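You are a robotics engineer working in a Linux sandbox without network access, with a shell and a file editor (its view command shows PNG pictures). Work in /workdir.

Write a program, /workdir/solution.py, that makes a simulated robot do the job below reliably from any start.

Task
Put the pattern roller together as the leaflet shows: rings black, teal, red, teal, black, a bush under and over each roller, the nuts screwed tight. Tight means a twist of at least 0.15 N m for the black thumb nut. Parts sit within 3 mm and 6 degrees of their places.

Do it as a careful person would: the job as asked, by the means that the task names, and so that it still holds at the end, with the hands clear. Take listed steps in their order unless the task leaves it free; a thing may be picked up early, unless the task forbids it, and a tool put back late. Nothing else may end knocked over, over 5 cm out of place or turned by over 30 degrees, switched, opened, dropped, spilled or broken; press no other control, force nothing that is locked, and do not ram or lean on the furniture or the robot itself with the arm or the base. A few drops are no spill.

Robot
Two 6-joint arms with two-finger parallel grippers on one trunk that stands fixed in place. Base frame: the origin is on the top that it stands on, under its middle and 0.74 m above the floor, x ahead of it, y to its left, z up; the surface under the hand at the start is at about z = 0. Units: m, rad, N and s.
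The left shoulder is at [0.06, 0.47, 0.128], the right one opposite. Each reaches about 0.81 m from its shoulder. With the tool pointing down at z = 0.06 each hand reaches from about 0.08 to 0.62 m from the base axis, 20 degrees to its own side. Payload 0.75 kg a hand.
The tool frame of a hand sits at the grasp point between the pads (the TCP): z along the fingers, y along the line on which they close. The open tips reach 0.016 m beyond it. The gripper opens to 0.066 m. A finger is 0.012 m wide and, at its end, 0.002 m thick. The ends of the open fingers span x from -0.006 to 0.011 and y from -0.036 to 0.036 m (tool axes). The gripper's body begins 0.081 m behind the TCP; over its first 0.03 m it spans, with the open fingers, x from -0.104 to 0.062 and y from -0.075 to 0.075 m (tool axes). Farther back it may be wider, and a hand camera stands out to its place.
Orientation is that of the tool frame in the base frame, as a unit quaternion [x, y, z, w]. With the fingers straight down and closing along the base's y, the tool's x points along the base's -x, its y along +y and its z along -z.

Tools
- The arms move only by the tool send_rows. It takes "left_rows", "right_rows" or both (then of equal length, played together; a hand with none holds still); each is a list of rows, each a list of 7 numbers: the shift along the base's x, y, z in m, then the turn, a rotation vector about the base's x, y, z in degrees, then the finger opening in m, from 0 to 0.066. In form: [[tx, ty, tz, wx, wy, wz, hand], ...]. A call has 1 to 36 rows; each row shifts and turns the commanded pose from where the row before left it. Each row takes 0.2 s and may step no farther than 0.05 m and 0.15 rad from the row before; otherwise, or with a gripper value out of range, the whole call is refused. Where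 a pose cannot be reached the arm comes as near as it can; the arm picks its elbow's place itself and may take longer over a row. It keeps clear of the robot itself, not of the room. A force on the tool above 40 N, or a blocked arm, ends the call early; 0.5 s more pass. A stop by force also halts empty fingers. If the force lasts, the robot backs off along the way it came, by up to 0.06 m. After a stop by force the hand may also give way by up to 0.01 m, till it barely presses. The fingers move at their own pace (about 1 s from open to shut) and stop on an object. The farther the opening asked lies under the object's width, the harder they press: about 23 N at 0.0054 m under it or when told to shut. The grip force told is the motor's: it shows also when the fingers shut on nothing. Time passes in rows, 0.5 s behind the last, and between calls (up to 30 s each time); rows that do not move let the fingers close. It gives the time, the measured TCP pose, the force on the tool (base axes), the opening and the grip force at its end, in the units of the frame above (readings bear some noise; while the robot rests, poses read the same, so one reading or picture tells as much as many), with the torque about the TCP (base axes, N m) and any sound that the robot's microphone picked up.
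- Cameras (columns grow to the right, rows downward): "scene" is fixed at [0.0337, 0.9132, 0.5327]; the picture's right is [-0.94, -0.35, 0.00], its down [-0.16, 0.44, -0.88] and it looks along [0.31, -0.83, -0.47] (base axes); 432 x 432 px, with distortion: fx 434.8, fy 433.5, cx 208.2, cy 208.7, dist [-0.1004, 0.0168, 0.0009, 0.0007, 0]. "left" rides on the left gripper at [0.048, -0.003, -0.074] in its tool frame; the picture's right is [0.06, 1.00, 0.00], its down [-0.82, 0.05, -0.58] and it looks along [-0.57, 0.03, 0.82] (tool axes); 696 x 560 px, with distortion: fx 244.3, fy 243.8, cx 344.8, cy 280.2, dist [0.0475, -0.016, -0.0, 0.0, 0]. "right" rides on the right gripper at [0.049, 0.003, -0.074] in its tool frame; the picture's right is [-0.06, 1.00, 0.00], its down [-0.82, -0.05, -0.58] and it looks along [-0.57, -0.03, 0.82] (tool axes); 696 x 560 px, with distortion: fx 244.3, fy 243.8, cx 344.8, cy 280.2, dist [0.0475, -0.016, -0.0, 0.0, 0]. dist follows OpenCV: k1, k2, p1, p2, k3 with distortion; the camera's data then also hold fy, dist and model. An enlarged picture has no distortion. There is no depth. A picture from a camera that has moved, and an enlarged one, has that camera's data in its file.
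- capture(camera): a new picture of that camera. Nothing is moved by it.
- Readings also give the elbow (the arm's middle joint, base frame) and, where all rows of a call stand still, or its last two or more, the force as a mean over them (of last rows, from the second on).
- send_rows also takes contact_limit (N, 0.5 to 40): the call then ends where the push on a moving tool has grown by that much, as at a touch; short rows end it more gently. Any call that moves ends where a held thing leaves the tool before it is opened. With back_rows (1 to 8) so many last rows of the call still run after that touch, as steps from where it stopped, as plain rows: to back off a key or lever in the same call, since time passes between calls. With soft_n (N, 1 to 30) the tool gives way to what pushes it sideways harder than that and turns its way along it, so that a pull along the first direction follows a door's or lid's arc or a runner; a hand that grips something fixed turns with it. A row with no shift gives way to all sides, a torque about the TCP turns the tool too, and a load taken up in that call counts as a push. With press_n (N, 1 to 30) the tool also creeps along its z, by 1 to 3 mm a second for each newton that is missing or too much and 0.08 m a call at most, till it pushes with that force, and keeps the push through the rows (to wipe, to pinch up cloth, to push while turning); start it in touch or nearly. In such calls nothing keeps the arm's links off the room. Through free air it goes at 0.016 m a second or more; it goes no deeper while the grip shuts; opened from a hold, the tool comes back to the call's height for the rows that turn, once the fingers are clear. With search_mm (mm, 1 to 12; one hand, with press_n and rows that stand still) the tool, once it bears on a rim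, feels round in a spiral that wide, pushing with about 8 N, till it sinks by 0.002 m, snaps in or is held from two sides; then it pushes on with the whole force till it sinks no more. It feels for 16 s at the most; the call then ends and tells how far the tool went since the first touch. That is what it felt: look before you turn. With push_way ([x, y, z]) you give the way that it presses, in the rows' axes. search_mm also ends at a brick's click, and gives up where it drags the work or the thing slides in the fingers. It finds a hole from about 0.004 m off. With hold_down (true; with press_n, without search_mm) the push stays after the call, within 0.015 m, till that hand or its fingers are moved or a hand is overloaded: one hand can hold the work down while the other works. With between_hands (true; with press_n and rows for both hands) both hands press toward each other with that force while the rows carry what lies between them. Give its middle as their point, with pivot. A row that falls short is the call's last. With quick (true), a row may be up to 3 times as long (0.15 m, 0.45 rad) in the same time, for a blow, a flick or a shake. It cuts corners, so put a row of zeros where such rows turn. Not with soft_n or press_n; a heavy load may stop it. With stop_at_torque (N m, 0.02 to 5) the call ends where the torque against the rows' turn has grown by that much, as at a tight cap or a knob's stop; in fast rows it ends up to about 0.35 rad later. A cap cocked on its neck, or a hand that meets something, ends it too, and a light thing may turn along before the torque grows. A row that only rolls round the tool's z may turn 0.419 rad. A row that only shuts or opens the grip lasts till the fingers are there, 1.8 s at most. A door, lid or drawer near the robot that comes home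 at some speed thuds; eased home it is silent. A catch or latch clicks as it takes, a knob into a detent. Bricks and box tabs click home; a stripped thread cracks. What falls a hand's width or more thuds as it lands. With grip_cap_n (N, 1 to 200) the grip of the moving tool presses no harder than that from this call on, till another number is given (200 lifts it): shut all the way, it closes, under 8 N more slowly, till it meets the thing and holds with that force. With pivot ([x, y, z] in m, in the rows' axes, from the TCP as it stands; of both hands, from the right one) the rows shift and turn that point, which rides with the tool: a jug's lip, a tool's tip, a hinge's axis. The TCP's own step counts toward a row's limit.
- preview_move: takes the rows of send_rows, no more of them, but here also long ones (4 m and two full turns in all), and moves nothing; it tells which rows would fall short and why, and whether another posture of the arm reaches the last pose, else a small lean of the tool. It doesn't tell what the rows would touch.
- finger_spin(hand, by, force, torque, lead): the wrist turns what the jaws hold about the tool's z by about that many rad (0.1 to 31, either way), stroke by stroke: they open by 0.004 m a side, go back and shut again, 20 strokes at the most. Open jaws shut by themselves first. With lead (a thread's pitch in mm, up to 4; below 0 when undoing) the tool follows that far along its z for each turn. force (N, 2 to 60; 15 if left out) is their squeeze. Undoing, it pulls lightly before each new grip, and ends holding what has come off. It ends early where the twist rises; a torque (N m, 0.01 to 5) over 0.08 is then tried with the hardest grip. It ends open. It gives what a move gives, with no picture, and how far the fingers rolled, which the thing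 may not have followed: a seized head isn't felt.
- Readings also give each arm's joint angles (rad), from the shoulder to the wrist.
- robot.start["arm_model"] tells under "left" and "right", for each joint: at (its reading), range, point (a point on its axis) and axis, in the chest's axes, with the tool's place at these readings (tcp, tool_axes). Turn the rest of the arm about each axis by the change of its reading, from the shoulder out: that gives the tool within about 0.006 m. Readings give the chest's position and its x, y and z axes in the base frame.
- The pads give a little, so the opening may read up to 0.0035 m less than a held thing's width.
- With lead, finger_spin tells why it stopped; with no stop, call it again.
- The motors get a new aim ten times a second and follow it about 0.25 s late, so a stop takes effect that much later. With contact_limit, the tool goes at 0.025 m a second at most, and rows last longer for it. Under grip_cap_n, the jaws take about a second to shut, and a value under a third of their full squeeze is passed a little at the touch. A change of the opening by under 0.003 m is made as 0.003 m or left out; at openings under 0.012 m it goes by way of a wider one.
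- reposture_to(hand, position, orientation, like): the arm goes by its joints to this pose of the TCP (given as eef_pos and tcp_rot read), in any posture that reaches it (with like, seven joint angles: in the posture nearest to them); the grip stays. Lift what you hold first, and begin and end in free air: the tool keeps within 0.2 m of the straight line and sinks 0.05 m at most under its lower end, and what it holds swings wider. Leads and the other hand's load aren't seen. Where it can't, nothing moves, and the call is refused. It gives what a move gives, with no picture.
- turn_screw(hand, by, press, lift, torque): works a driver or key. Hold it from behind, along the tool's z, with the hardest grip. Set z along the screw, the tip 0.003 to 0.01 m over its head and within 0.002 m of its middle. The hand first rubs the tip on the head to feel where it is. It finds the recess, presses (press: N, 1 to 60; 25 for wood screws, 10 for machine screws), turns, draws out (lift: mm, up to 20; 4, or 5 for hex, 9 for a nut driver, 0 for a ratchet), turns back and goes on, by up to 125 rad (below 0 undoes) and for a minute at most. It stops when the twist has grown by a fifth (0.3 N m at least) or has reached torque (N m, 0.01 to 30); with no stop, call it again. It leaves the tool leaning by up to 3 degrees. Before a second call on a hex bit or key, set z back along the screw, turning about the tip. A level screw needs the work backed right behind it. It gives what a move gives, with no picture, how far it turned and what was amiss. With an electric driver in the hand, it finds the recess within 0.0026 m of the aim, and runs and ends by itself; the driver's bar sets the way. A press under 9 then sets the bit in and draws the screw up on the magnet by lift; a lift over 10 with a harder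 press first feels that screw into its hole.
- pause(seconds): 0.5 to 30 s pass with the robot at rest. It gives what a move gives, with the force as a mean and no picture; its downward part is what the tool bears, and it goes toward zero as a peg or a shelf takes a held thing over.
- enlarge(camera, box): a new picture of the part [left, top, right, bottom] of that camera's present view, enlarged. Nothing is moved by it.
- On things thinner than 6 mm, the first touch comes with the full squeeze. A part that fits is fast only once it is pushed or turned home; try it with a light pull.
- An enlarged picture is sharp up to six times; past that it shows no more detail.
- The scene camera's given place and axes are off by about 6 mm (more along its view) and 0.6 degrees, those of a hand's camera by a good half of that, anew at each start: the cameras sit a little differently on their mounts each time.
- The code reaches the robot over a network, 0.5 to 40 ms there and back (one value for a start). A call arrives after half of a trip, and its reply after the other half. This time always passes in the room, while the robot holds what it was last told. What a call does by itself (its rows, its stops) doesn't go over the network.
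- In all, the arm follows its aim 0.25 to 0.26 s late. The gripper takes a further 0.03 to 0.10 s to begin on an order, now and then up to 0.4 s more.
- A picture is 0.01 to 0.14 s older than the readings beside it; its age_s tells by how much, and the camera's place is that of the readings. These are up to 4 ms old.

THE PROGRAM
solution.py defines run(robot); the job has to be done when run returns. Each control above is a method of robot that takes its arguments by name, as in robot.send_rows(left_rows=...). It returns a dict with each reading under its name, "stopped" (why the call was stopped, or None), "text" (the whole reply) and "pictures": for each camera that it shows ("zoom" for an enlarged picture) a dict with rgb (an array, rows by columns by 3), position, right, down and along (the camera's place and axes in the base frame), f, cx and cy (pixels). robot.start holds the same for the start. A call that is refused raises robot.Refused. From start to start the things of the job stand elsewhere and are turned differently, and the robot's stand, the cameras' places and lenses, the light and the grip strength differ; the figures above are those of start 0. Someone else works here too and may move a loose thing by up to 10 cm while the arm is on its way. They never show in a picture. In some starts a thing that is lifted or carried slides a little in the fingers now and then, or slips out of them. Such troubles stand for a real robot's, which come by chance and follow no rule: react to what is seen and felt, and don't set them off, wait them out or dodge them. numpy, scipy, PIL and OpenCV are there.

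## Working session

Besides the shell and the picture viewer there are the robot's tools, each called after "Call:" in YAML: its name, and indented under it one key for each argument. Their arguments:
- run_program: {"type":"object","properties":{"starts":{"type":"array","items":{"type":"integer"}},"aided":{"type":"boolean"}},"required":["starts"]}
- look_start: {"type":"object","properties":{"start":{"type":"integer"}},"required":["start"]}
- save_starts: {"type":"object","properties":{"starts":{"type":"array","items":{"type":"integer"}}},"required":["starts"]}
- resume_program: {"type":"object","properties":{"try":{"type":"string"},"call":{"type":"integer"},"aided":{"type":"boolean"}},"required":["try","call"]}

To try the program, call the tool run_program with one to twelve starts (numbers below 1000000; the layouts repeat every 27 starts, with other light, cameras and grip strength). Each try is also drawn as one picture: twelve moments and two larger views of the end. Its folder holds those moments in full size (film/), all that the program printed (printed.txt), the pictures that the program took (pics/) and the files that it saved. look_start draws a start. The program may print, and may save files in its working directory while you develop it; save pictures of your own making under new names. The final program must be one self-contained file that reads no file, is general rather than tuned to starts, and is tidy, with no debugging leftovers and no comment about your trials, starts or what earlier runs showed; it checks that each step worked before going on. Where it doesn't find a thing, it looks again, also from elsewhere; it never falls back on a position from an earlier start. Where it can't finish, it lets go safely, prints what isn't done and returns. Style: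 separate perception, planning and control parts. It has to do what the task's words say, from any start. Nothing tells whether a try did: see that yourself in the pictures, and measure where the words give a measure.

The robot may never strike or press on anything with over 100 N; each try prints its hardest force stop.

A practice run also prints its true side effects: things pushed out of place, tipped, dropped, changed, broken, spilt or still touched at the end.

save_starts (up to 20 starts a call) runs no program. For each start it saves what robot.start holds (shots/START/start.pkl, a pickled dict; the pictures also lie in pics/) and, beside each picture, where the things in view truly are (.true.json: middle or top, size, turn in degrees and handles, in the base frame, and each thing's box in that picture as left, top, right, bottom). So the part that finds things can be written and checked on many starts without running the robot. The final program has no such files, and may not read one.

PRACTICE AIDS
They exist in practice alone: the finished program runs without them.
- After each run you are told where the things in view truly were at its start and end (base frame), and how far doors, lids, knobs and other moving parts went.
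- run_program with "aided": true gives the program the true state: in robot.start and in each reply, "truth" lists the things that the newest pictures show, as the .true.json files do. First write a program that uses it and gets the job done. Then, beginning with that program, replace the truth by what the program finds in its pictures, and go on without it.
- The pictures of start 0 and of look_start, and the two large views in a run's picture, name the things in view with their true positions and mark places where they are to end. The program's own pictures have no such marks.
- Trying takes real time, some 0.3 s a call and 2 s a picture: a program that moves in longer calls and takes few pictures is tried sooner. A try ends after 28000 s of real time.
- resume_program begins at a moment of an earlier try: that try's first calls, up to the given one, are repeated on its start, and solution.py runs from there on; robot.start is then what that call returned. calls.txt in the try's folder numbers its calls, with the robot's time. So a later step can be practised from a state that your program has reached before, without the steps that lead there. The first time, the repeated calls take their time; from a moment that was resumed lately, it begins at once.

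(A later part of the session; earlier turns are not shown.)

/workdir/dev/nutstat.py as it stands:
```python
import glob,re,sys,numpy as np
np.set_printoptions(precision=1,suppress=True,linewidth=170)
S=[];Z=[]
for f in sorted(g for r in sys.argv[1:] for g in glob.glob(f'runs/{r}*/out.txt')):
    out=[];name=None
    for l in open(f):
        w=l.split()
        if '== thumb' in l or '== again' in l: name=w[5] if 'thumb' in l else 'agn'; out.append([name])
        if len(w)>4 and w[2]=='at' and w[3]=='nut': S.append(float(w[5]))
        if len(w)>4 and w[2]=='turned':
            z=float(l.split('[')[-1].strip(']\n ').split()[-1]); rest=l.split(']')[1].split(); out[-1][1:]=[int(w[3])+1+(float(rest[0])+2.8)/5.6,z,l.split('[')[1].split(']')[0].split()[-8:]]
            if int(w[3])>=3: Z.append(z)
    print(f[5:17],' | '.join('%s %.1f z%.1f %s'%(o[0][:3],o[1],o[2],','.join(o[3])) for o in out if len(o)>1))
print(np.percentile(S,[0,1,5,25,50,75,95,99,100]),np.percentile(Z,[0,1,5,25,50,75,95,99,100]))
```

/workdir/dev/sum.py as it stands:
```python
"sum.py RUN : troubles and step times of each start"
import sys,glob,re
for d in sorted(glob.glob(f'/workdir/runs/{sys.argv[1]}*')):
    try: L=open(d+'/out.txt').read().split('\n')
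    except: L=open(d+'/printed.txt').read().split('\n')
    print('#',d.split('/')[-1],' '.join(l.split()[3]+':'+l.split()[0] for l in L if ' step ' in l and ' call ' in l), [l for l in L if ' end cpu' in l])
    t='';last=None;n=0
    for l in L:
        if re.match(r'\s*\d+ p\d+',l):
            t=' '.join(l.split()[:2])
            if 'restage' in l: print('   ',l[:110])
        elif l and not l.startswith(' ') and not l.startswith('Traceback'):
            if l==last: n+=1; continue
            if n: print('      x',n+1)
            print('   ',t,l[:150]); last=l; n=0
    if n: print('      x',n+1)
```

Call:
run_program:
  starts: [171,173,174,175,177,178,181,182,183,185,186,196]

```text
start 171: the program ran to its end; ended at 1293 s after 842 calls; force stops 0; side effects: none; picture: runs/035_start171/film.png
truly, at the start (base frame, m): white bush middle [0.414, 0.128, 0.019], turned -107.0 degrees; white bush middle [0.282, 0.436, 0.019], turned -151.0 degrees; white bush middle [0.303, 0.374, 0.019], turned -131.0 degrees; white bush middle [0.394, 0.475, 0.005], turned -49.0 degrees; foam feed roller middle [0.321, -0.141, 0.062], turned 9.0 degrees; black stripe ring middle [0.528, 0.419, 0.016], turned 12.0 degrees; teal dot ring middle [0.165, 0.235, 0.017], turned 156.0 degrees; red leaf ring middle [0.198, 0.356, 0.032], turned -140.0 degrees; teal dot ring middle [0.18, 0.037, 0.021], turned 180.0 degrees; black stripe ring middle [0.365, 0.24, 0.021], turned -90.0 degrees; roller handle middle [0.213, -0.211, 0.027], turned 37.0 degrees; blue side plate middle [0.455, 0.04, 0.029], turned -90.0 degrees; black thumb nut middle [0.454, -0.326, 0.024], turned -87.0 degrees; black thumb nut middle [0.24, -0.085, 0.024], turned -98.0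 degrees; black thumb nut middle [0.309, -0.287, 0.024], turned -147.0 degrees; roller cage middle [0.33, 0.04, 0.094], turned -90.0 degrees
truly, at the end (base frame, m): foam feed roller middle [0.33, 0.041, 0.098], turned -31.0 degrees; black stripe ring middle [0.331, 0.093, 0.056], turned -91.0 degrees; teal dot ring middle [0.331, 0.093, 0.124], turned -94.0 degrees; red leaf ring middle [0.331, 0.093, 0.098], turned -168.0 degrees; teal dot ring middle [0.33, 0.093, 0.071], turned -101.0 degrees; black stripe ring middle [0.331, 0.093, 0.139], turned -102.0 degrees; roller handle middle [0.329, -0.074, 0.098], turned -90.0 degrees; blue side plate middle [0.33, 0.04, 0.159], turned -90.0 degrees; black thumb nut middle [0.33, -0.013, 0.172], turned 89.0 degrees; black thumb nut middle [0.33, 0.04, 0.171], turned -179.0 degrees; black thumb nut middle [0.33, 0.093, 0.171], turned -104.0 degrees; cork block middle [0.35, -0.49, 0.014], turned 0.0 degrees; putty tub middle [0.345, -0.575, 0.019], turned -90.0 degrees; chalk box middle [0.35, -0.658, 0.011], turned 0.0 degrees; green t-shirt middle [0.106, -0.715, 0.042], its own corners (two of the hem, then the upper outer ends) [[-0.017, -0.717, 0.004], [0.121, -0.695, 0.001], [0.014, -0.841, 0.002], [0.033, -0.653, 0.001]], the middle of its top edge [0.235, -0.744, 0.004], 13% lying open; red scrap tray middle [0.155, 0.735, 0.018], turned -90.0 degrees

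start 173: the program ran to its end; ended at 1233 s after 837 calls; force stops 0; side effects: none; picture: runs/035_start173/film.png
truly, at the start (base frame, m): white bush middle [0.488, 0.035, 0.019], turned 66.0 degrees; white bush middle [0.528, 0.324, 0.005], turned -116.0 degrees; white bush middle [0.407, 0.351, 0.019], turned 116.0 degrees; white bush middle [0.348, 0.385, 0.019], turned 12.0 degrees; foam feed roller middle [0.453, -0.12, 0.062], turned -41.0 degrees; black stripe ring middle [0.238, 0.404, 0.021], turned -176.0 degrees; teal dot ring middle [0.25, 0.316, 0.023], turned -41.0 degrees; red leaf ring middle [0.263, 0.095, 0.032], turned -10.0 degrees; teal dot ring middle [0.169, 0.09, 0.017], turned -7.0 degrees; black stripe ring middle [0.359, 0.219, 0.021], turned 96.0 degrees; roller handle middle [0.238, -0.262, 0.043], turned 16.0 degrees; blue side plate middle [0.455, 0.04, 0.029], turned -90.0 degrees; black thumb nut middle [0.496, -0.215, 0.024], turned 96.0 degrees; black thumb nut middle [0.245, -0.333, 0.024], turned 22.0 degrees; black thumb nut middle [0.232, -0.072, 0.024], turned -174.0 degrees; roller cage middle [0.33, 0.04, 0.094], turned -90.0 degrees
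truly, at the end (base frame, m): foam feed roller middle [0.329, 0.04, 0.098], turned 7.0 degrees; black stripe ring middle [0.331, 0.092, 0.139], turned 133.0 degrees; teal dot ring middle [0.331, 0.092, 0.125], turned -57.0 degrees; red leaf ring middle [0.331, 0.093, 0.098], turned 63.0 degrees; teal dot ring middle [0.331, 0.092, 0.072], turned 86.0 degrees; black stripe ring middle [0.331, 0.092, 0.057], turned 130.0 degrees; roller handle middle [0.329, -0.074, 0.098], turned -90.0 degrees; blue side plate middle [0.33, 0.04, 0.159], turned -90.0 degrees; black thumb nut middle [0.33, 0.093, 0.171], turned 90.0 degrees; black thumb nut middle [0.33, -0.013, 0.172], turned 127.0 degrees; black thumb nut middle [0.33, 0.04, 0.171], turned -49.0 degrees; cork block middle [0.35, -0.49, 0.014], turned 0.0 degrees; putty tub middle [0.345, -0.575, 0.019], turned -90.0 degrees; chalk box middle [0.35, -0.658, 0.011], turned 0.0 degrees; green t-shirt middle [0.106, -0.715, 0.042], its own corners (two of the hem, then the upper outer ends) [[-0.017, -0.717, 0.004], [0.121, -0.695, 0.001], [0.014, -0.841, 0.002], [0.033, -0.653, 0.001]], the middle of its top edge [0.235, -0.745, 0.004], 13% lying open; red scrap tray middle [0.155, 0.735, 0.018], turned -90.0 degrees

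start 174: the program ran to its end; ended at 1354 s after 912 calls; force stops 0; side effects: none; picture: runs/035_start174/film.png
truly, at the start (base frame, m): white bush middle [0.335, -0.086, 0.019], turned 25.0 degrees; white bush middle [0.503, 0.429, 0.019], turned -114.0 degrees; white bush middle [0.495, 0.331, 0.019], turned 25.0 degrees; white bush middle [0.42, 0.318, 0.019], turned -62.0 degrees; foam feed roller middle [0.339, -0.187, 0.062], turned 57.0 degrees; black stripe ring middle [0.245, 0.419, 0.021], turned -136.0 degrees; teal dot ring middle [0.288, 0.328, 0.023], turned 107.0 degrees; red leaf ring middle [0.293, 0.179, 0.032], turned 96.0 degrees; teal dot ring middle [0.18, 0.162, 0.021], turned 153.0 degrees; black stripe ring middle [0.396, 0.219, 0.021], turned -137.0 degrees; roller handle middle [0.265, -0.277, 0.07], turned -90.0 degrees; blue side plate middle [0.455, 0.04, 0.029], turned -90.0 degrees; black thumb nut middle [0.436, -0.273, 0.024], turned 8.0 degrees; black thumb nut middle [0.28, -0.063, 0.024], turned 116.0 degrees; black thumb nut middle [0.203, -0.167, 0.024], turned -32.0 degrees; roller cage middle [0.33, 0.04, 0.094], turned -90.0 degrees
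truly, at the end (base frame, m): foam feed roller middle [0.33, 0.039, 0.098], turned 164.0 degrees; black stripe ring middle [0.33, 0.093, 0.139], turned 139.0 degrees; teal dot ring middle [0.33, 0.093, 0.124], turned 72.0 degrees; red leaf ring middle [0.33, 0.093, 0.098], turned 90.0 degrees; teal dot ring middle [0.329, 0.093, 0.071], turned -102.0 degrees; black stripe ring middle [0.33, 0.093, 0.057], turned 162.0 degrees; roller handle middle [0.329, -0.074, 0.098], turned -90.0 degrees; blue side plate middle [0.33, 0.04, 0.159], turned -90.0 degrees; black thumb nut middle [0.33, -0.013, 0.172], turned 126.0 degrees; black thumb nut middle [0.33, 0.04, 0.171], turned 173.0 degrees; black thumb nut middle [0.33, 0.093, 0.171], turned -14.0 degrees; cork block middle [0.35, -0.49, 0.014], turned 0.0 degrees; putty tub middle [0.345, -0.575, 0.019], turned -90.0 degrees; chalk box middle [0.35, -0.658, 0.011], turned 0.0 degrees; green t-shirt middle [0.106, -0.715, 0.042], its own corners (two of the hem, then the upper outer ends) [[-0.017, -0.717, 0.004], [0.121, -0.695, 0.001], [0.014, -0.841, 0.002], [0.033, -0.653, 0.001]], the middle of its top edge [0.235, -0.744, 0.004], 13% lying open; red scrap tray middle [0.155, 0.735, 0.018], turned -90.0 degrees

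start 175: the program ran to its end; ended at 1395 s after 948 calls; force stops 0; side effects: none; picture: runs/035_start175/film.png
truly, at the start (base frame, m): white bush middle [0.338, 0.228, 0.019], turned 82.0 degrees; white bush middle [0.499, 0.271, 0.019], turned 148.0 degrees; white bush middle [0.448, 0.325, 0.019], turned 127.0 degrees; white bush middle [0.372, 0.413, 0.019], turned -29.0 degrees; foam feed roller middle [0.343, -0.106, 0.062], turned -176.0 degrees; black stripe ring middle [0.45, 0.392, 0.021], turned -110.0 degrees; teal dot ring middle [0.266, 0.34, 0.023], turned -128.0 degrees; red leaf ring middle [0.172, 0.293, 0.028], turned -35.0 degrees; teal dot ring middle [0.177, 0.119, 0.02], turned -164.0 degrees; black stripe ring middle [0.4, 0.172, 0.021], turned 18.0 degrees; roller handle middle [0.265, -0.277, 0.07], turned -90.0 degrees; blue side plate middle [0.455, 0.04, 0.029], turned -90.0 degrees; black thumb nut middle [0.492, -0.36, 0.024], turned -23.0 degrees; black thumb nut middle [0.318, -0.437, 0.01], turned 162.0 degrees; black thumb nut middle [0.246, -0.163, 0.024], turned 25.0 degrees; cork block middle [0.35, -0.49, 0.014], turned 0.0 degrees
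truly, at the end (base frame, m): foam feed roller middle [0.33, 0.04, 0.098], turned 102.0 degrees; black stripe ring middle [0.331, 0.093, 0.139], turned -171.0 degrees; teal dot ring middle [0.331, 0.093, 0.124], turned -165.0 degrees; red leaf ring middle [0.331, 0.093, 0.098], turned 74.0 degrees; teal dot ring middle [0.331, 0.093, 0.071], turned -66.0 degrees; black stripe ring middle [0.331, 0.093, 0.056], turned 21.0 degrees; roller handle middle [0.329, -0.074, 0.098], turned -90.0 degrees; blue side plate middle [0.33, 0.04, 0.159], turned -91.0 degrees; black thumb nut middle [0.33, 0.093, 0.171], turned -118.0 degrees; black thumb nut middle [0.33, -0.013, 0.172], turned -73.0 degrees; black thumb nut middle [0.33, 0.04, 0.171], turned 102.0 degrees; cork block middle [0.35, -0.49, 0.014], turned 0.0 degrees; putty tub middle [0.345, -0.575, 0.019], turned -90.0 degrees; chalk box middle [0.35, -0.658, 0.011], turned 0.0 degrees; green t-shirt middle [0.106, -0.715, 0.042], its own corners (two of the hem, then the upper outer ends) [[-0.017, -0.717, 0.004], [0.121, -0.695, 0.001], [0.014, -0.841, 0.002], [0.033, -0.653, 0.001]], the middle of its top edge [0.235, -0.745, 0.004], 13% lying open; red scrap tray middle [0.155, 0.735, 0.018], turned -90.0 degrees

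start 177: the program ran to its end; ended at 1322 s after 866 calls; force stops 0; side effects: none; picture: runs/035_start177/film.png
truly, at the start (base frame, m): white bush middle [0.393, 0.096, 0.019], turned 101.0 degrees; white bush middle [0.278, 0.448, 0.011], turned -164.0 degrees; white bush middle [0.522, 0.428, 0.012], turned 52.0 degrees; white bush middle [0.393, 0.403, 0.019], turned -107.0 degrees; foam feed roller middle [0.416, -0.112, 0.062], turned 164.0 degrees; black stripe ring middle [0.43, 0.264, 0.021], turned -151.0 degrees; teal dot ring middle [0.178, 0.12, 0.02], turned -65.0 degrees; red leaf ring middle [0.266, 0.086, 0.032], turned -177.0 degrees; teal dot ring middle [0.244, 0.317, 0.023], turned -56.0 degrees; black stripe ring middle [0.372, 0.17, 0.021], turned -163.0 degrees; roller handle middle [0.265, -0.277, 0.07], turned -90.0 degrees; blue side plate middle [0.455, 0.04, 0.029], turned -90.0 degrees; black thumb nut middle [0.432, -0.255, 0.024], turned -80.0 degrees; black thumb nut middle [0.313, -0.252, 0.024], turned -120.0 degrees; black thumb nut middle [0.191, -0.163, 0.024], turned -69.0 degrees; roller cage middle [0.33, 0.04, 0.094], turned -90.0 degrees
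truly, at the end (base frame, m): foam feed roller middle [0.33, 0.04, 0.098], turned 108.0 degrees; black stripe ring middle [0.33, 0.093, 0.139], turned 177.0 degrees; teal dot ring middle [0.331, 0.094, 0.071], turned 50.0 degrees; red leaf ring middle [0.331, 0.093, 0.098], turned 140.0 degrees; teal dot ring middle [0.331, 0.093, 0.124], turned -73.0 degrees; black stripe ring middle [0.33, 0.093, 0.056], turned -157.0 degrees; roller handle middle [0.329, -0.074, 0.098], turned -90.0 degrees; blue side plate middle [0.33, 0.04, 0.159], turned -91.0 degrees; black thumb nut middle [0.33, -0.013, 0.172], turned 123.0 degrees; black thumb nut middle [0.33, 0.093, 0.171], turned -105.0 degrees; black thumb nut middle [0.33, 0.04, 0.171], turned -87.0 degrees; cork block middle [0.35, -0.49, 0.014], turned 0.0 degrees; putty tub middle [0.345, -0.575, 0.019], turned -90.0 degrees; chalk box middle [0.35, -0.658, 0.011], turned 0.0 degrees; green t-shirt middle [0.106, -0.715, 0.042], its own corners (two of the hem, then the upper outer ends) [[-0.017, -0.717, 0.004], [0.121, -0.695, 0.001], [0.014, -0.841, 0.002], [0.033, -0.653, 0.001]], the middle of its top edge [0.235, -0.745, 0.004], 13% lying open; red scrap tray middle [0.155, 0.735, 0.018], turned -90.0 degrees

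start 178: the program ran to its end; ended at 1182 s after 809 calls; force stops 0; side effects: none; picture: runs/035_start178/film.png
truly, at the start (base frame, m): white bush middle [0.421, 0.169, 0.019], turned -40.0 degrees; white bush middle [0.526, 0.45, 0.005], turned -137.0 degrees; white bush middle [0.202, 0.412, 0.019], turned 36.0 degrees; white bush middle [0.424, 0.391, 0.019], turned 139.0 degrees; foam feed roller middle [0.433, -0.11, 0.062], turned 77.0 degrees; black stripe ring middle [0.494, 0.361, 0.021], turned 170.0 degrees; teal dot ring middle [0.169, 0.039, 0.017], turned -179.0 degrees; red leaf ring middle [0.228, 0.293, 0.032], turned 77.0 degrees; teal dot ring middle [0.221, 0.118, 0.023], turned -123.0 degrees; black stripe ring middle [0.463, 0.237, 0.021], turned -91.0 degrees; roller handle middle [0.214, -0.066, 0.043], turned 38.0 degrees; blue side plate middle [0.455, 0.04, 0.029], turned -90.0 degrees; black thumb nut middle [0.507, -0.258, 0.024], turned -82.0 degrees; black thumb nut middle [0.305, -0.333, 0.024], turned -143.0 degrees; black thumb nut middle [0.356, -0.42, 0.01], turned 29.0 degrees; cork block middle [0.35, -0.49, 0.014], turned 0.0 degrees
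truly, at the end (base frame, m): foam feed roller middle [0.33, 0.04, 0.098], turned 21.0 degrees; black stripe ring middle [0.33, 0.093, 0.139], turned 167.0 degrees; teal dot ring middle [0.33, 0.093, 0.124], turned -77.0 degrees; red leaf ring middle [0.33, 0.093, 0.098], turned 69.0 degrees; teal dot ring middle [0.33, 0.093, 0.071], turned -164.0 degrees; black stripe ring middle [0.33, 0.093, 0.056], turned -146.0 degrees; roller handle middle [0.329, -0.074, 0.098], turned -90.0 degrees; blue side plate middle [0.33, 0.04, 0.159], turned -90.0 degrees; black thumb nut middle [0.33, 0.04, 0.171], turned -49.0 degrees; black thumb nut middle [0.33, 0.093, 0.171], turned -17.0 degrees; black thumb nut middle [0.33, -0.013, 0.172], turned -31.0 degrees; cork block middle [0.35, -0.49, 0.014], turned 0.0 degrees; putty tub middle [0.345, -0.575, 0.019], turned -90.0 degrees; chalk box middle [0.35, -0.658, 0.011], turned 0.0 degrees; green t-shirt middle [0.106, -0.715, 0.042], its own corners (two of the hem, then the upper outer ends) [[-0.017, -0.717, 0.004], [0.121, -0.695, 0.001], [0.014, -0.841, 0.002], [0.033, -0.653, 0.001]], the middle of its top edge [0.235, -0.745, 0.004], 13% lying open; red scrap tray middle [0.155, 0.735, 0.018], turned -90.0 degrees

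start 181: the program ran to its end; ended at 1634 s after 1119 calls; force stops 0; side effects: none; picture: runs/035_start181/film.png
truly, at the start (base frame, m): white bush middle [0.492, 0.189, 0.019], turned 167.0 degrees; white bush middle [0.483, 0.345, 0.019], turned -90.0 degrees; white bush middle [0.364, 0.388, 0.019], turned 12.0 degrees; foam feed roller middle [0.363, -0.114, 0.062], turned -129.0 degrees; black stripe ring middle [0.205, 0.426, 0.021], turned -79.0 degrees; teal dot ring middle [0.215, 0.198, 0.023], turned 20.0 degrees; red leaf ring middle [0.166, 0.314, 0.026], turned 143.0 degrees; teal dot ring middle [0.265, 0.295, 0.023], turned -90.0 degrees; black stripe ring middle [0.347, 0.195, 0.021], turned -144.0 degrees; roller handle middle [0.177, -0.174, 0.043], turned -81.0 degrees; blue side plate middle [0.455, 0.04, 0.029], turned -90.0 degrees; black thumb nut middle [0.499, -0.316, 0.024], turned -110.0 degrees; black thumb nut middle [0.197, -0.273, 0.024], turned -36.0 degrees; black thumb nut middle [0.427, -0.433, 0.01], turned -82.0 degrees; roller cage middle [0.33, 0.04, 0.094], turned -90.0 degrees; cork block middle [0.35, -0.49, 0.014], turned 0.0 degrees
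truly, at the end (base frame, m): foam feed roller middle [0.33, 0.04, 0.098], turned 173.0 degrees; black stripe ring middle [0.33, 0.093, 0.139], turned 27.0 degrees; teal dot ring middle [0.331, 0.093, 0.071], turned 113.0 degrees; red leaf ring middle [0.331, 0.093, 0.098], turned -77.0 degrees; teal dot ring middle [0.33, 0.093, 0.124], turned 132.0 degrees; black stripe ring middle [0.331, 0.093, 0.056], turned -175.0 degrees; roller handle middle [0.329, -0.073, 0.098], turned -90.0 degrees; blue side plate middle [0.33, 0.04, 0.159], turned -90.0 degrees; black thumb nut middle [0.33, -0.013, 0.172], turned -136.0 degrees; black thumb nut middle [0.33, 0.04, 0.171], turned 60.0 degrees; black thumb nut middle [0.33, 0.093, 0.171], turned -67.0 degrees; cork block middle [0.35, -0.49, 0.014], turned 0.0 degrees; putty tub middle [0.345, -0.575, 0.019], turned -90.0 degrees; chalk box middle [0.35, -0.658, 0.011], turned 0.0 degrees; green t-shirt middle [0.106, -0.715, 0.042], its own corners (two of the hem, then the upper outer ends) [[-0.017, -0.717, 0.004], [0.121, -0.695, 0.001], [0.014, -0.841, 0.002], [0.033, -0.653, 0.001]], the middle of its top edge [0.235, -0.745, 0.004], 13% lying open; red scrap tray middle [0.155, 0.735, 0.018], turned -90.0 degrees

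start 182: the program ran to its end; ended at 1406 s after 914 calls; force stops 0; side effects: none; picture: runs/035_start182/film.png
truly, at the start (base frame, m): white bush middle [0.397, -0.027, 0.019], turned -61.0 degrees; white bush middle [0.483, 0.411, 0.019], turned -21.0 degrees; white bush middle [0.314, 0.447, 0.012], turned 171.0 degrees; white bush middle [0.542, 0.276, 0.005], turned 42.0 degrees; foam feed roller middle [0.382, -0.118, 0.062], turned -44.0 degrees; black stripe ring middle [0.29, 0.384, 0.021], turned 83.0 degrees; teal dot ring middle [0.179, 0.28, 0.021], turned -49.0 degrees; red leaf ring middle [0.365, 0.34, 0.032], turned -90.0 degrees; teal dot ring middle [0.245, 0.089, 0.023], turned 79.0 degrees; black stripe ring middle [0.353, 0.225, 0.021], turned 118.0 degrees; roller handle middle [0.265, -0.277, 0.07], turned -90.0 degrees; blue side plate middle [0.455, 0.04, 0.029], turned -90.0 degrees; black thumb nut middle [0.474, -0.351, 0.024], turned 111.0 degrees; black thumb nut middle [0.211, -0.225, 0.024], turned 57.0 degrees; black thumb nut middle [0.273, -0.031, 0.024], turned -1.0 degrees; roller cage middle [0.33, 0.04, 0.094], turned -90.0 degrees
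truly, at the end (base frame, m): foam feed roller middle [0.33, 0.041, 0.098], turned -12.0 degrees; black stripe ring middle [0.331, 0.093, 0.056], turned -8.0 degrees; teal dot ring middle [0.331, 0.094, 0.124], turned 76.0 degrees; red leaf ring middle [0.331, 0.093, 0.098], turned -139.0 degrees; teal dot ring middle [0.331, 0.093, 0.071], turned 80.0 degrees; black stripe ring middle [0.331, 0.093, 0.139], turned 116.0 degrees; roller handle middle [0.329, -0.074, 0.098], turned -90.0 degrees; blue side plate middle [0.33, 0.04, 0.159], turned -90.0 degrees; black thumb nut middle [0.33, -0.013, 0.172], turned 178.0 degrees; black thumb nut middle [0.33, 0.093, 0.171], turned 67.0 degrees; black thumb nut middle [0.33, 0.04, 0.171], turned -105.0 degrees; cork block middle [0.35, -0.49, 0.014], turned 0.0 degrees; putty tub middle [0.345, -0.575, 0.019], turned -90.0 degrees; chalk box middle [0.35, -0.658, 0.011], turned 0.0 degrees; green t-shirt middle [0.106, -0.715, 0.042], its own corners (two of the hem, then the upper outer ends) [[-0.017, -0.717, 0.004], [0.121, -0.695, 0.001], [0.014, -0.841, 0.002], [0.033, -0.653, 0.001]], the middle of its top edge [0.235, -0.745, 0.004], 13% lying open; red scrap tray middle [0.155, 0.735, 0.018], turned -90.0 degrees

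start 183: the program ran to its end; ended at 1223 s after 804 calls; force stops 0; side effects: none; picture: runs/035_start183/film.png
truly, at the start (base frame, m): white bush middle [0.396, 0.047, 0.019], turned -25.0 degrees; white bush middle [0.512, 0.367, 0.019], turned 160.0 degrees; white bush middle [0.403, 0.313, 0.019], turned -23.0 degrees; white bush middle [0.293, 0.435, 0.019], turned -158.0 degrees; foam feed roller middle [0.482, -0.168, 0.062], turned 121.0 degrees; black stripe ring middle [0.441, 0.41, 0.021], turned -179.0 degrees; teal dot ring middle [0.233, 0.069, 0.023], turned -141.0 degrees; red leaf ring middle [0.277, 0.215, 0.032], turned 11.0 degrees; teal dot ring middle [0.181, 0.353, 0.021], turned -40.0 degrees; black stripe ring middle [0.402, 0.197, 0.021], turned -10.0 degrees; roller handle middle [0.265, -0.277, 0.07], turned -90.0 degrees; blue side plate middle [0.455, 0.04, 0.029], turned -90.0 degrees; black thumb nut middle [0.528, -0.238, 0.01], turned -19.0 degrees; black thumb nut middle [0.325, -0.251, 0.024], turned 12.0 degrees; black thumb nut middle [0.35, -0.205, 0.024], turned -163.0 degrees; roller cage middle [0.33, 0.04, 0.094], turned -90.0 degrees
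truly, at the end (base frame, m): foam feed roller middle [0.329, 0.04, 0.098], turned 147.0 degrees; black stripe ring middle [0.33, 0.094, 0.139], turned 121.0 degrees; teal dot ring middle [0.33, 0.094, 0.071], turned -148.0 degrees; red leaf ring middle [0.33, 0.094, 0.098], turned 53.0 degrees; teal dot ring middle [0.33, 0.094, 0.124], turned 102.0 degrees; black stripe ring middle [0.33, 0.094, 0.056], turned -56.0 degrees; roller handle middle [0.33, -0.073, 0.098], turned -90.0 degrees; blue side plate middle [0.33, 0.041, 0.159], turned -90.0 degrees; black thumb nut middle [0.528, -0.238, 0.01], turned -19.0 degrees; black thumb nut middle [0.33, 0.094, 0.171], turned 42.0 degrees; black thumb nut middle [0.33, 0.041, 0.171], turned -111.0 degrees; cork block middle [0.35, -0.49, 0.014], turned 0.0 degrees; putty tub middle [0.345, -0.575, 0.019], turned -90.0 degrees; chalk box middle [0.35, -0.658, 0.011], turned 0.0 degrees; green t-shirt middle [0.106, -0.715, 0.042], its own corners (two of the hem, then the upper outer ends) [[-0.017, -0.717, 0.004], [0.121, -0.695, 0.001], [0.014, -0.841, 0.002], [0.033, -0.653, 0.001]], the middle of its top edge [0.235, -0.744, 0.004], 13% lying open; red scrap tray middle [0.155, 0.735, 0.018], turned -90.0 degrees

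start 185: the program ran to its end; ended at 1750 s after 1100 calls; force stops 0; side effects: none; picture: runs/035_start185/film.png
truly, at the start (base frame, m): white bush middle [0.399, 0.051, 0.019], turned 84.0 degrees; white bush middle [0.494, 0.425, 0.019], turned -133.0 degrees; white bush middle [0.329, 0.378, 0.019], turned 88.0 degrees; white bush middle [0.396, 0.401, 0.019], turned 48.0 degrees; foam feed roller middle [0.336, -0.165, 0.062], turned 179.0 degrees; black stripe ring middle [0.396, 0.3, 0.021], turned 86.0 degrees; teal dot ring middle [0.265, 0.21, 0.023], turned -90.0 degrees; red leaf ring middle [0.187, 0.233, 0.032], turned 41.0 degrees; teal dot ring middle [0.252, 0.074, 0.023], turned -90.0 degrees; black stripe ring middle [0.381, 0.196, 0.021], turned 49.0 degrees; roller handle middle [0.265, -0.277, 0.07], turned -90.0 degrees; blue side plate middle [0.455, 0.04, 0.029], turned -90.0 degrees; black thumb nut middle [0.431, -0.378, 0.024], turned 151.0 degrees; black thumb nut middle [0.337, -0.449, 0.012], turned 80.0 degrees; black thumb nut middle [0.368, -0.241, 0.024], turned 89.0 degrees; roller cage middle [0.33, 0.04, 0.094], turned -90.0 degrees
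truly, at the end (base frame, m): foam feed roller middle [0.33, 0.04, 0.098], turned 164.0 degrees; black stripe ring middle [0.331, 0.094, 0.139], turned 69.0 degrees; teal dot ring middle [0.33, 0.094, 0.124], turned -97.0 degrees; red leaf ring middle [0.33, 0.094, 0.098], turned 30.0 degrees; teal dot ring middle [0.33, 0.093, 0.071], turned -72.0 degrees; black stripe ring middle [0.33, 0.094, 0.056], turned 28.0 degrees; roller handle middle [0.33, -0.073, 0.098], turned -90.0 degrees; blue side plate middle [0.33, 0.041, 0.159], turned -90.0 degrees; black thumb nut middle [0.33, 0.094, 0.171], turned -140.0 degrees; black thumb nut middle [0.337, -0.449, 0.012], turned 80.0 degrees; black thumb nut middle [0.33, 0.041, 0.171], turned -165.0 degrees; cork block middle [0.35, -0.49, 0.014], turned 0.0 degrees; putty tub middle [0.345, -0.575, 0.019], turned -90.0 degrees; chalk box middle [0.35, -0.658, 0.011], turned 0.0 degrees; green t-shirt middle [0.106, -0.715, 0.042], its own corners (two of the hem, then the upper outer ends) [[-0.017, -0.717, 0.004], [0.121, -0.695, 0.001], [0.014, -0.841, 0.002], [0.033, -0.653, 0.001]], the middle of its top edge [0.235, -0.744, 0.004], 13% lying open; red scrap tray middle [0.155, 0.735, 0.018], turned -90.0 degrees

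start 186: the program ran to its end; ended at 1358 s after 912 calls; force stops 0; side effects: none; picture: runs/035_start186/film.png
truly, at the start (base frame, m): white bush middle [0.475, -0.084, 0.019], turned 21.0 degrees; white bush middle [0.494, 0.358, 0.019], turned 104.0 degrees; white bush middle [0.446, 0.323, 0.019], turned 124.0 degrees; white bush middle [0.251, 0.452, 0.011], turned -1.0 degrees; foam feed roller middle [0.343, -0.099, 0.062], turned -146.0 degrees; black stripe ring middle [0.249, 0.376, 0.021], turned 95.0 degrees; teal dot ring middle [0.252, 0.172, 0.023], turned 152.0 degrees; red leaf ring middle [0.163, 0.065, 0.026], turned -111.0 degrees; teal dot ring middle [0.203, 0.285, 0.023], turned -77.0 degrees; black stripe ring middle [0.461, 0.234, 0.021], turned 36.0 degrees; roller handle middle [0.265, -0.277, 0.07], turned -90.0 degrees; blue side plate middle [0.455, 0.04, 0.029], turned -90.0 degrees; black thumb nut middle [0.506, -0.398, 0.024], turned -173.0 degrees; black thumb nut middle [0.224, -0.113, 0.024], turned 17.0 degrees; black thumb nut middle [0.167, -0.171, 0.01], turned -17.0 degrees; roller cage middle [0.33, 0.04, 0.094], turned -90.0 degrees
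truly, at the end (base frame, m): foam feed roller middle [0.329, 0.041, 0.098], turned 153.0 degrees; black stripe ring middle [0.33, 0.093, 0.056], turned -28.0 degrees; teal dot ring middle [0.33, 0.094, 0.071], turned -157.0 degrees; red leaf ring middle [0.33, 0.094, 0.098], turned -50.0 degrees; teal dot ring middle [0.33, 0.094, 0.124], turned -94.0 degrees; black stripe ring middle [0.33, 0.094, 0.139], turned 2.0 degrees; roller handle middle [0.329, -0.073, 0.098], turned -90.0 degrees; blue side plate middle [0.33, 0.041, 0.159], turned -90.0 degrees; black thumb nut middle [0.33, -0.012, 0.172], turned 85.0 degrees; black thumb nut middle [0.33, 0.041, 0.171], turned 5.0 degrees; black thumb nut middle [0.33, 0.094, 0.171], turned 88.0 degrees; cork block middle [0.35, -0.49, 0.014], turned 0.0 degrees; putty tub middle [0.345, -0.575, 0.019], turned -90.0 degrees; chalk box middle [0.35, -0.658, 0.011], turned 0.0 degrees; green t-shirt middle [0.106, -0.715, 0.042], its own corners (two of the hem, then the upper outer ends) [[-0.017, -0.717, 0.004], [0.121, -0.695, 0.001], [0.014, -0.841, 0.002], [0.033, -0.653, 0.001]], the middle of its top edge [0.235, -0.744, 0.004], 13% lying open; red scrap tray middle [0.155, 0.735, 0.018], turned -90.0 degrees

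start 196: the program ran to its end; ended at 1481 s after 948 calls; force stops 0; side effects: none; picture: runs/035_start196/film.png
truly, at the start (base frame, m): white bush middle [0.402, 0.099, 0.019], turned -90.0 degrees; white bush middle [0.196, 0.403, 0.019], turned -164.0 degrees; white bush middle [0.389, 0.366, 0.019], turned -52.0 degrees; white bush middle [0.453, 0.452, 0.011], turned -179.0 degrees; foam feed roller middle [0.386, -0.162, 0.062], turned -72.0 degrees; black stripe ring middle [0.33, 0.429, 0.021], turned 168.0 degrees; teal dot ring middle [0.224, 0.059, 0.023], turned -16.0 degrees; red leaf ring middle [0.32, 0.334, 0.032], turned 50.0 degrees; teal dot ring middle [0.178, 0.176, 0.02], turned -17.0 degrees; black stripe ring middle [0.379, 0.162, 0.021], turned -85.0 degrees; roller handle middle [0.265, -0.277, 0.07], turned -90.0 degrees; blue side plate middle [0.455, 0.04, 0.029], turned -90.0 degrees; black thumb nut middle [0.556, -0.278, 0.01], turned 89.0 degrees; black thumb nut middle [0.288, -0.153, 0.024], turned -109.0 degrees; black thumb nut middle [0.418, -0.359, 0.024], turned 11.0 degrees; roller cage middle [0.33, 0.04, 0.094], turned -90.0 degrees
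truly, at the end (base frame, m): white bush middle [0.329, 0.094, 0.15], turned -163.0 degrees; foam feed roller middle [0.331, 0.04, 0.098], turned -42.0 degrees; black stripe ring middle [0.329, 0.094, 0.139], turned -130.0 degrees; teal dot ring middle [0.329, 0.094, 0.071], turned 1.0 degrees; red leaf ring middle [0.329, 0.094, 0.098], turned 30.0 degrees; teal dot ring middle [0.329, 0.094, 0.124], turned 103.0 degrees; black stripe ring middle [0.33, 0.093, 0.057], turned -76.0 degrees; roller handle middle [0.333, -0.073, 0.098], turned -88.0 degrees; blue side plate middle [0.33, 0.041, 0.159], turned -90.0 degrees; black thumb nut middle [0.33, -0.012, 0.178], turned 58.0 degrees; black thumb nut middle [0.33, 0.041, 0.171], turned -29.0 degrees; black thumb nut middle [0.33, 0.094, 0.171], turned -8.0 degrees; cork block middle [0.35, -0.49, 0.014], turned 0.0 degrees; putty tub middle [0.345, -0.575, 0.019], turned -90.0 degrees; chalk box middle [0.35, -0.658, 0.011], turned 0.0 degrees; green t-shirt middle [0.106, -0.715, 0.042], its own corners (two of the hem, then the upper outer ends) [[-0.017, -0.717, 0.004], [0.121, -0.695, 0.001], [0.014, -0.841, 0.002], [0.033, -0.653, 0.001]], the middle of its top edge [0.235, -0.744, 0.004], 13% lying open
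```

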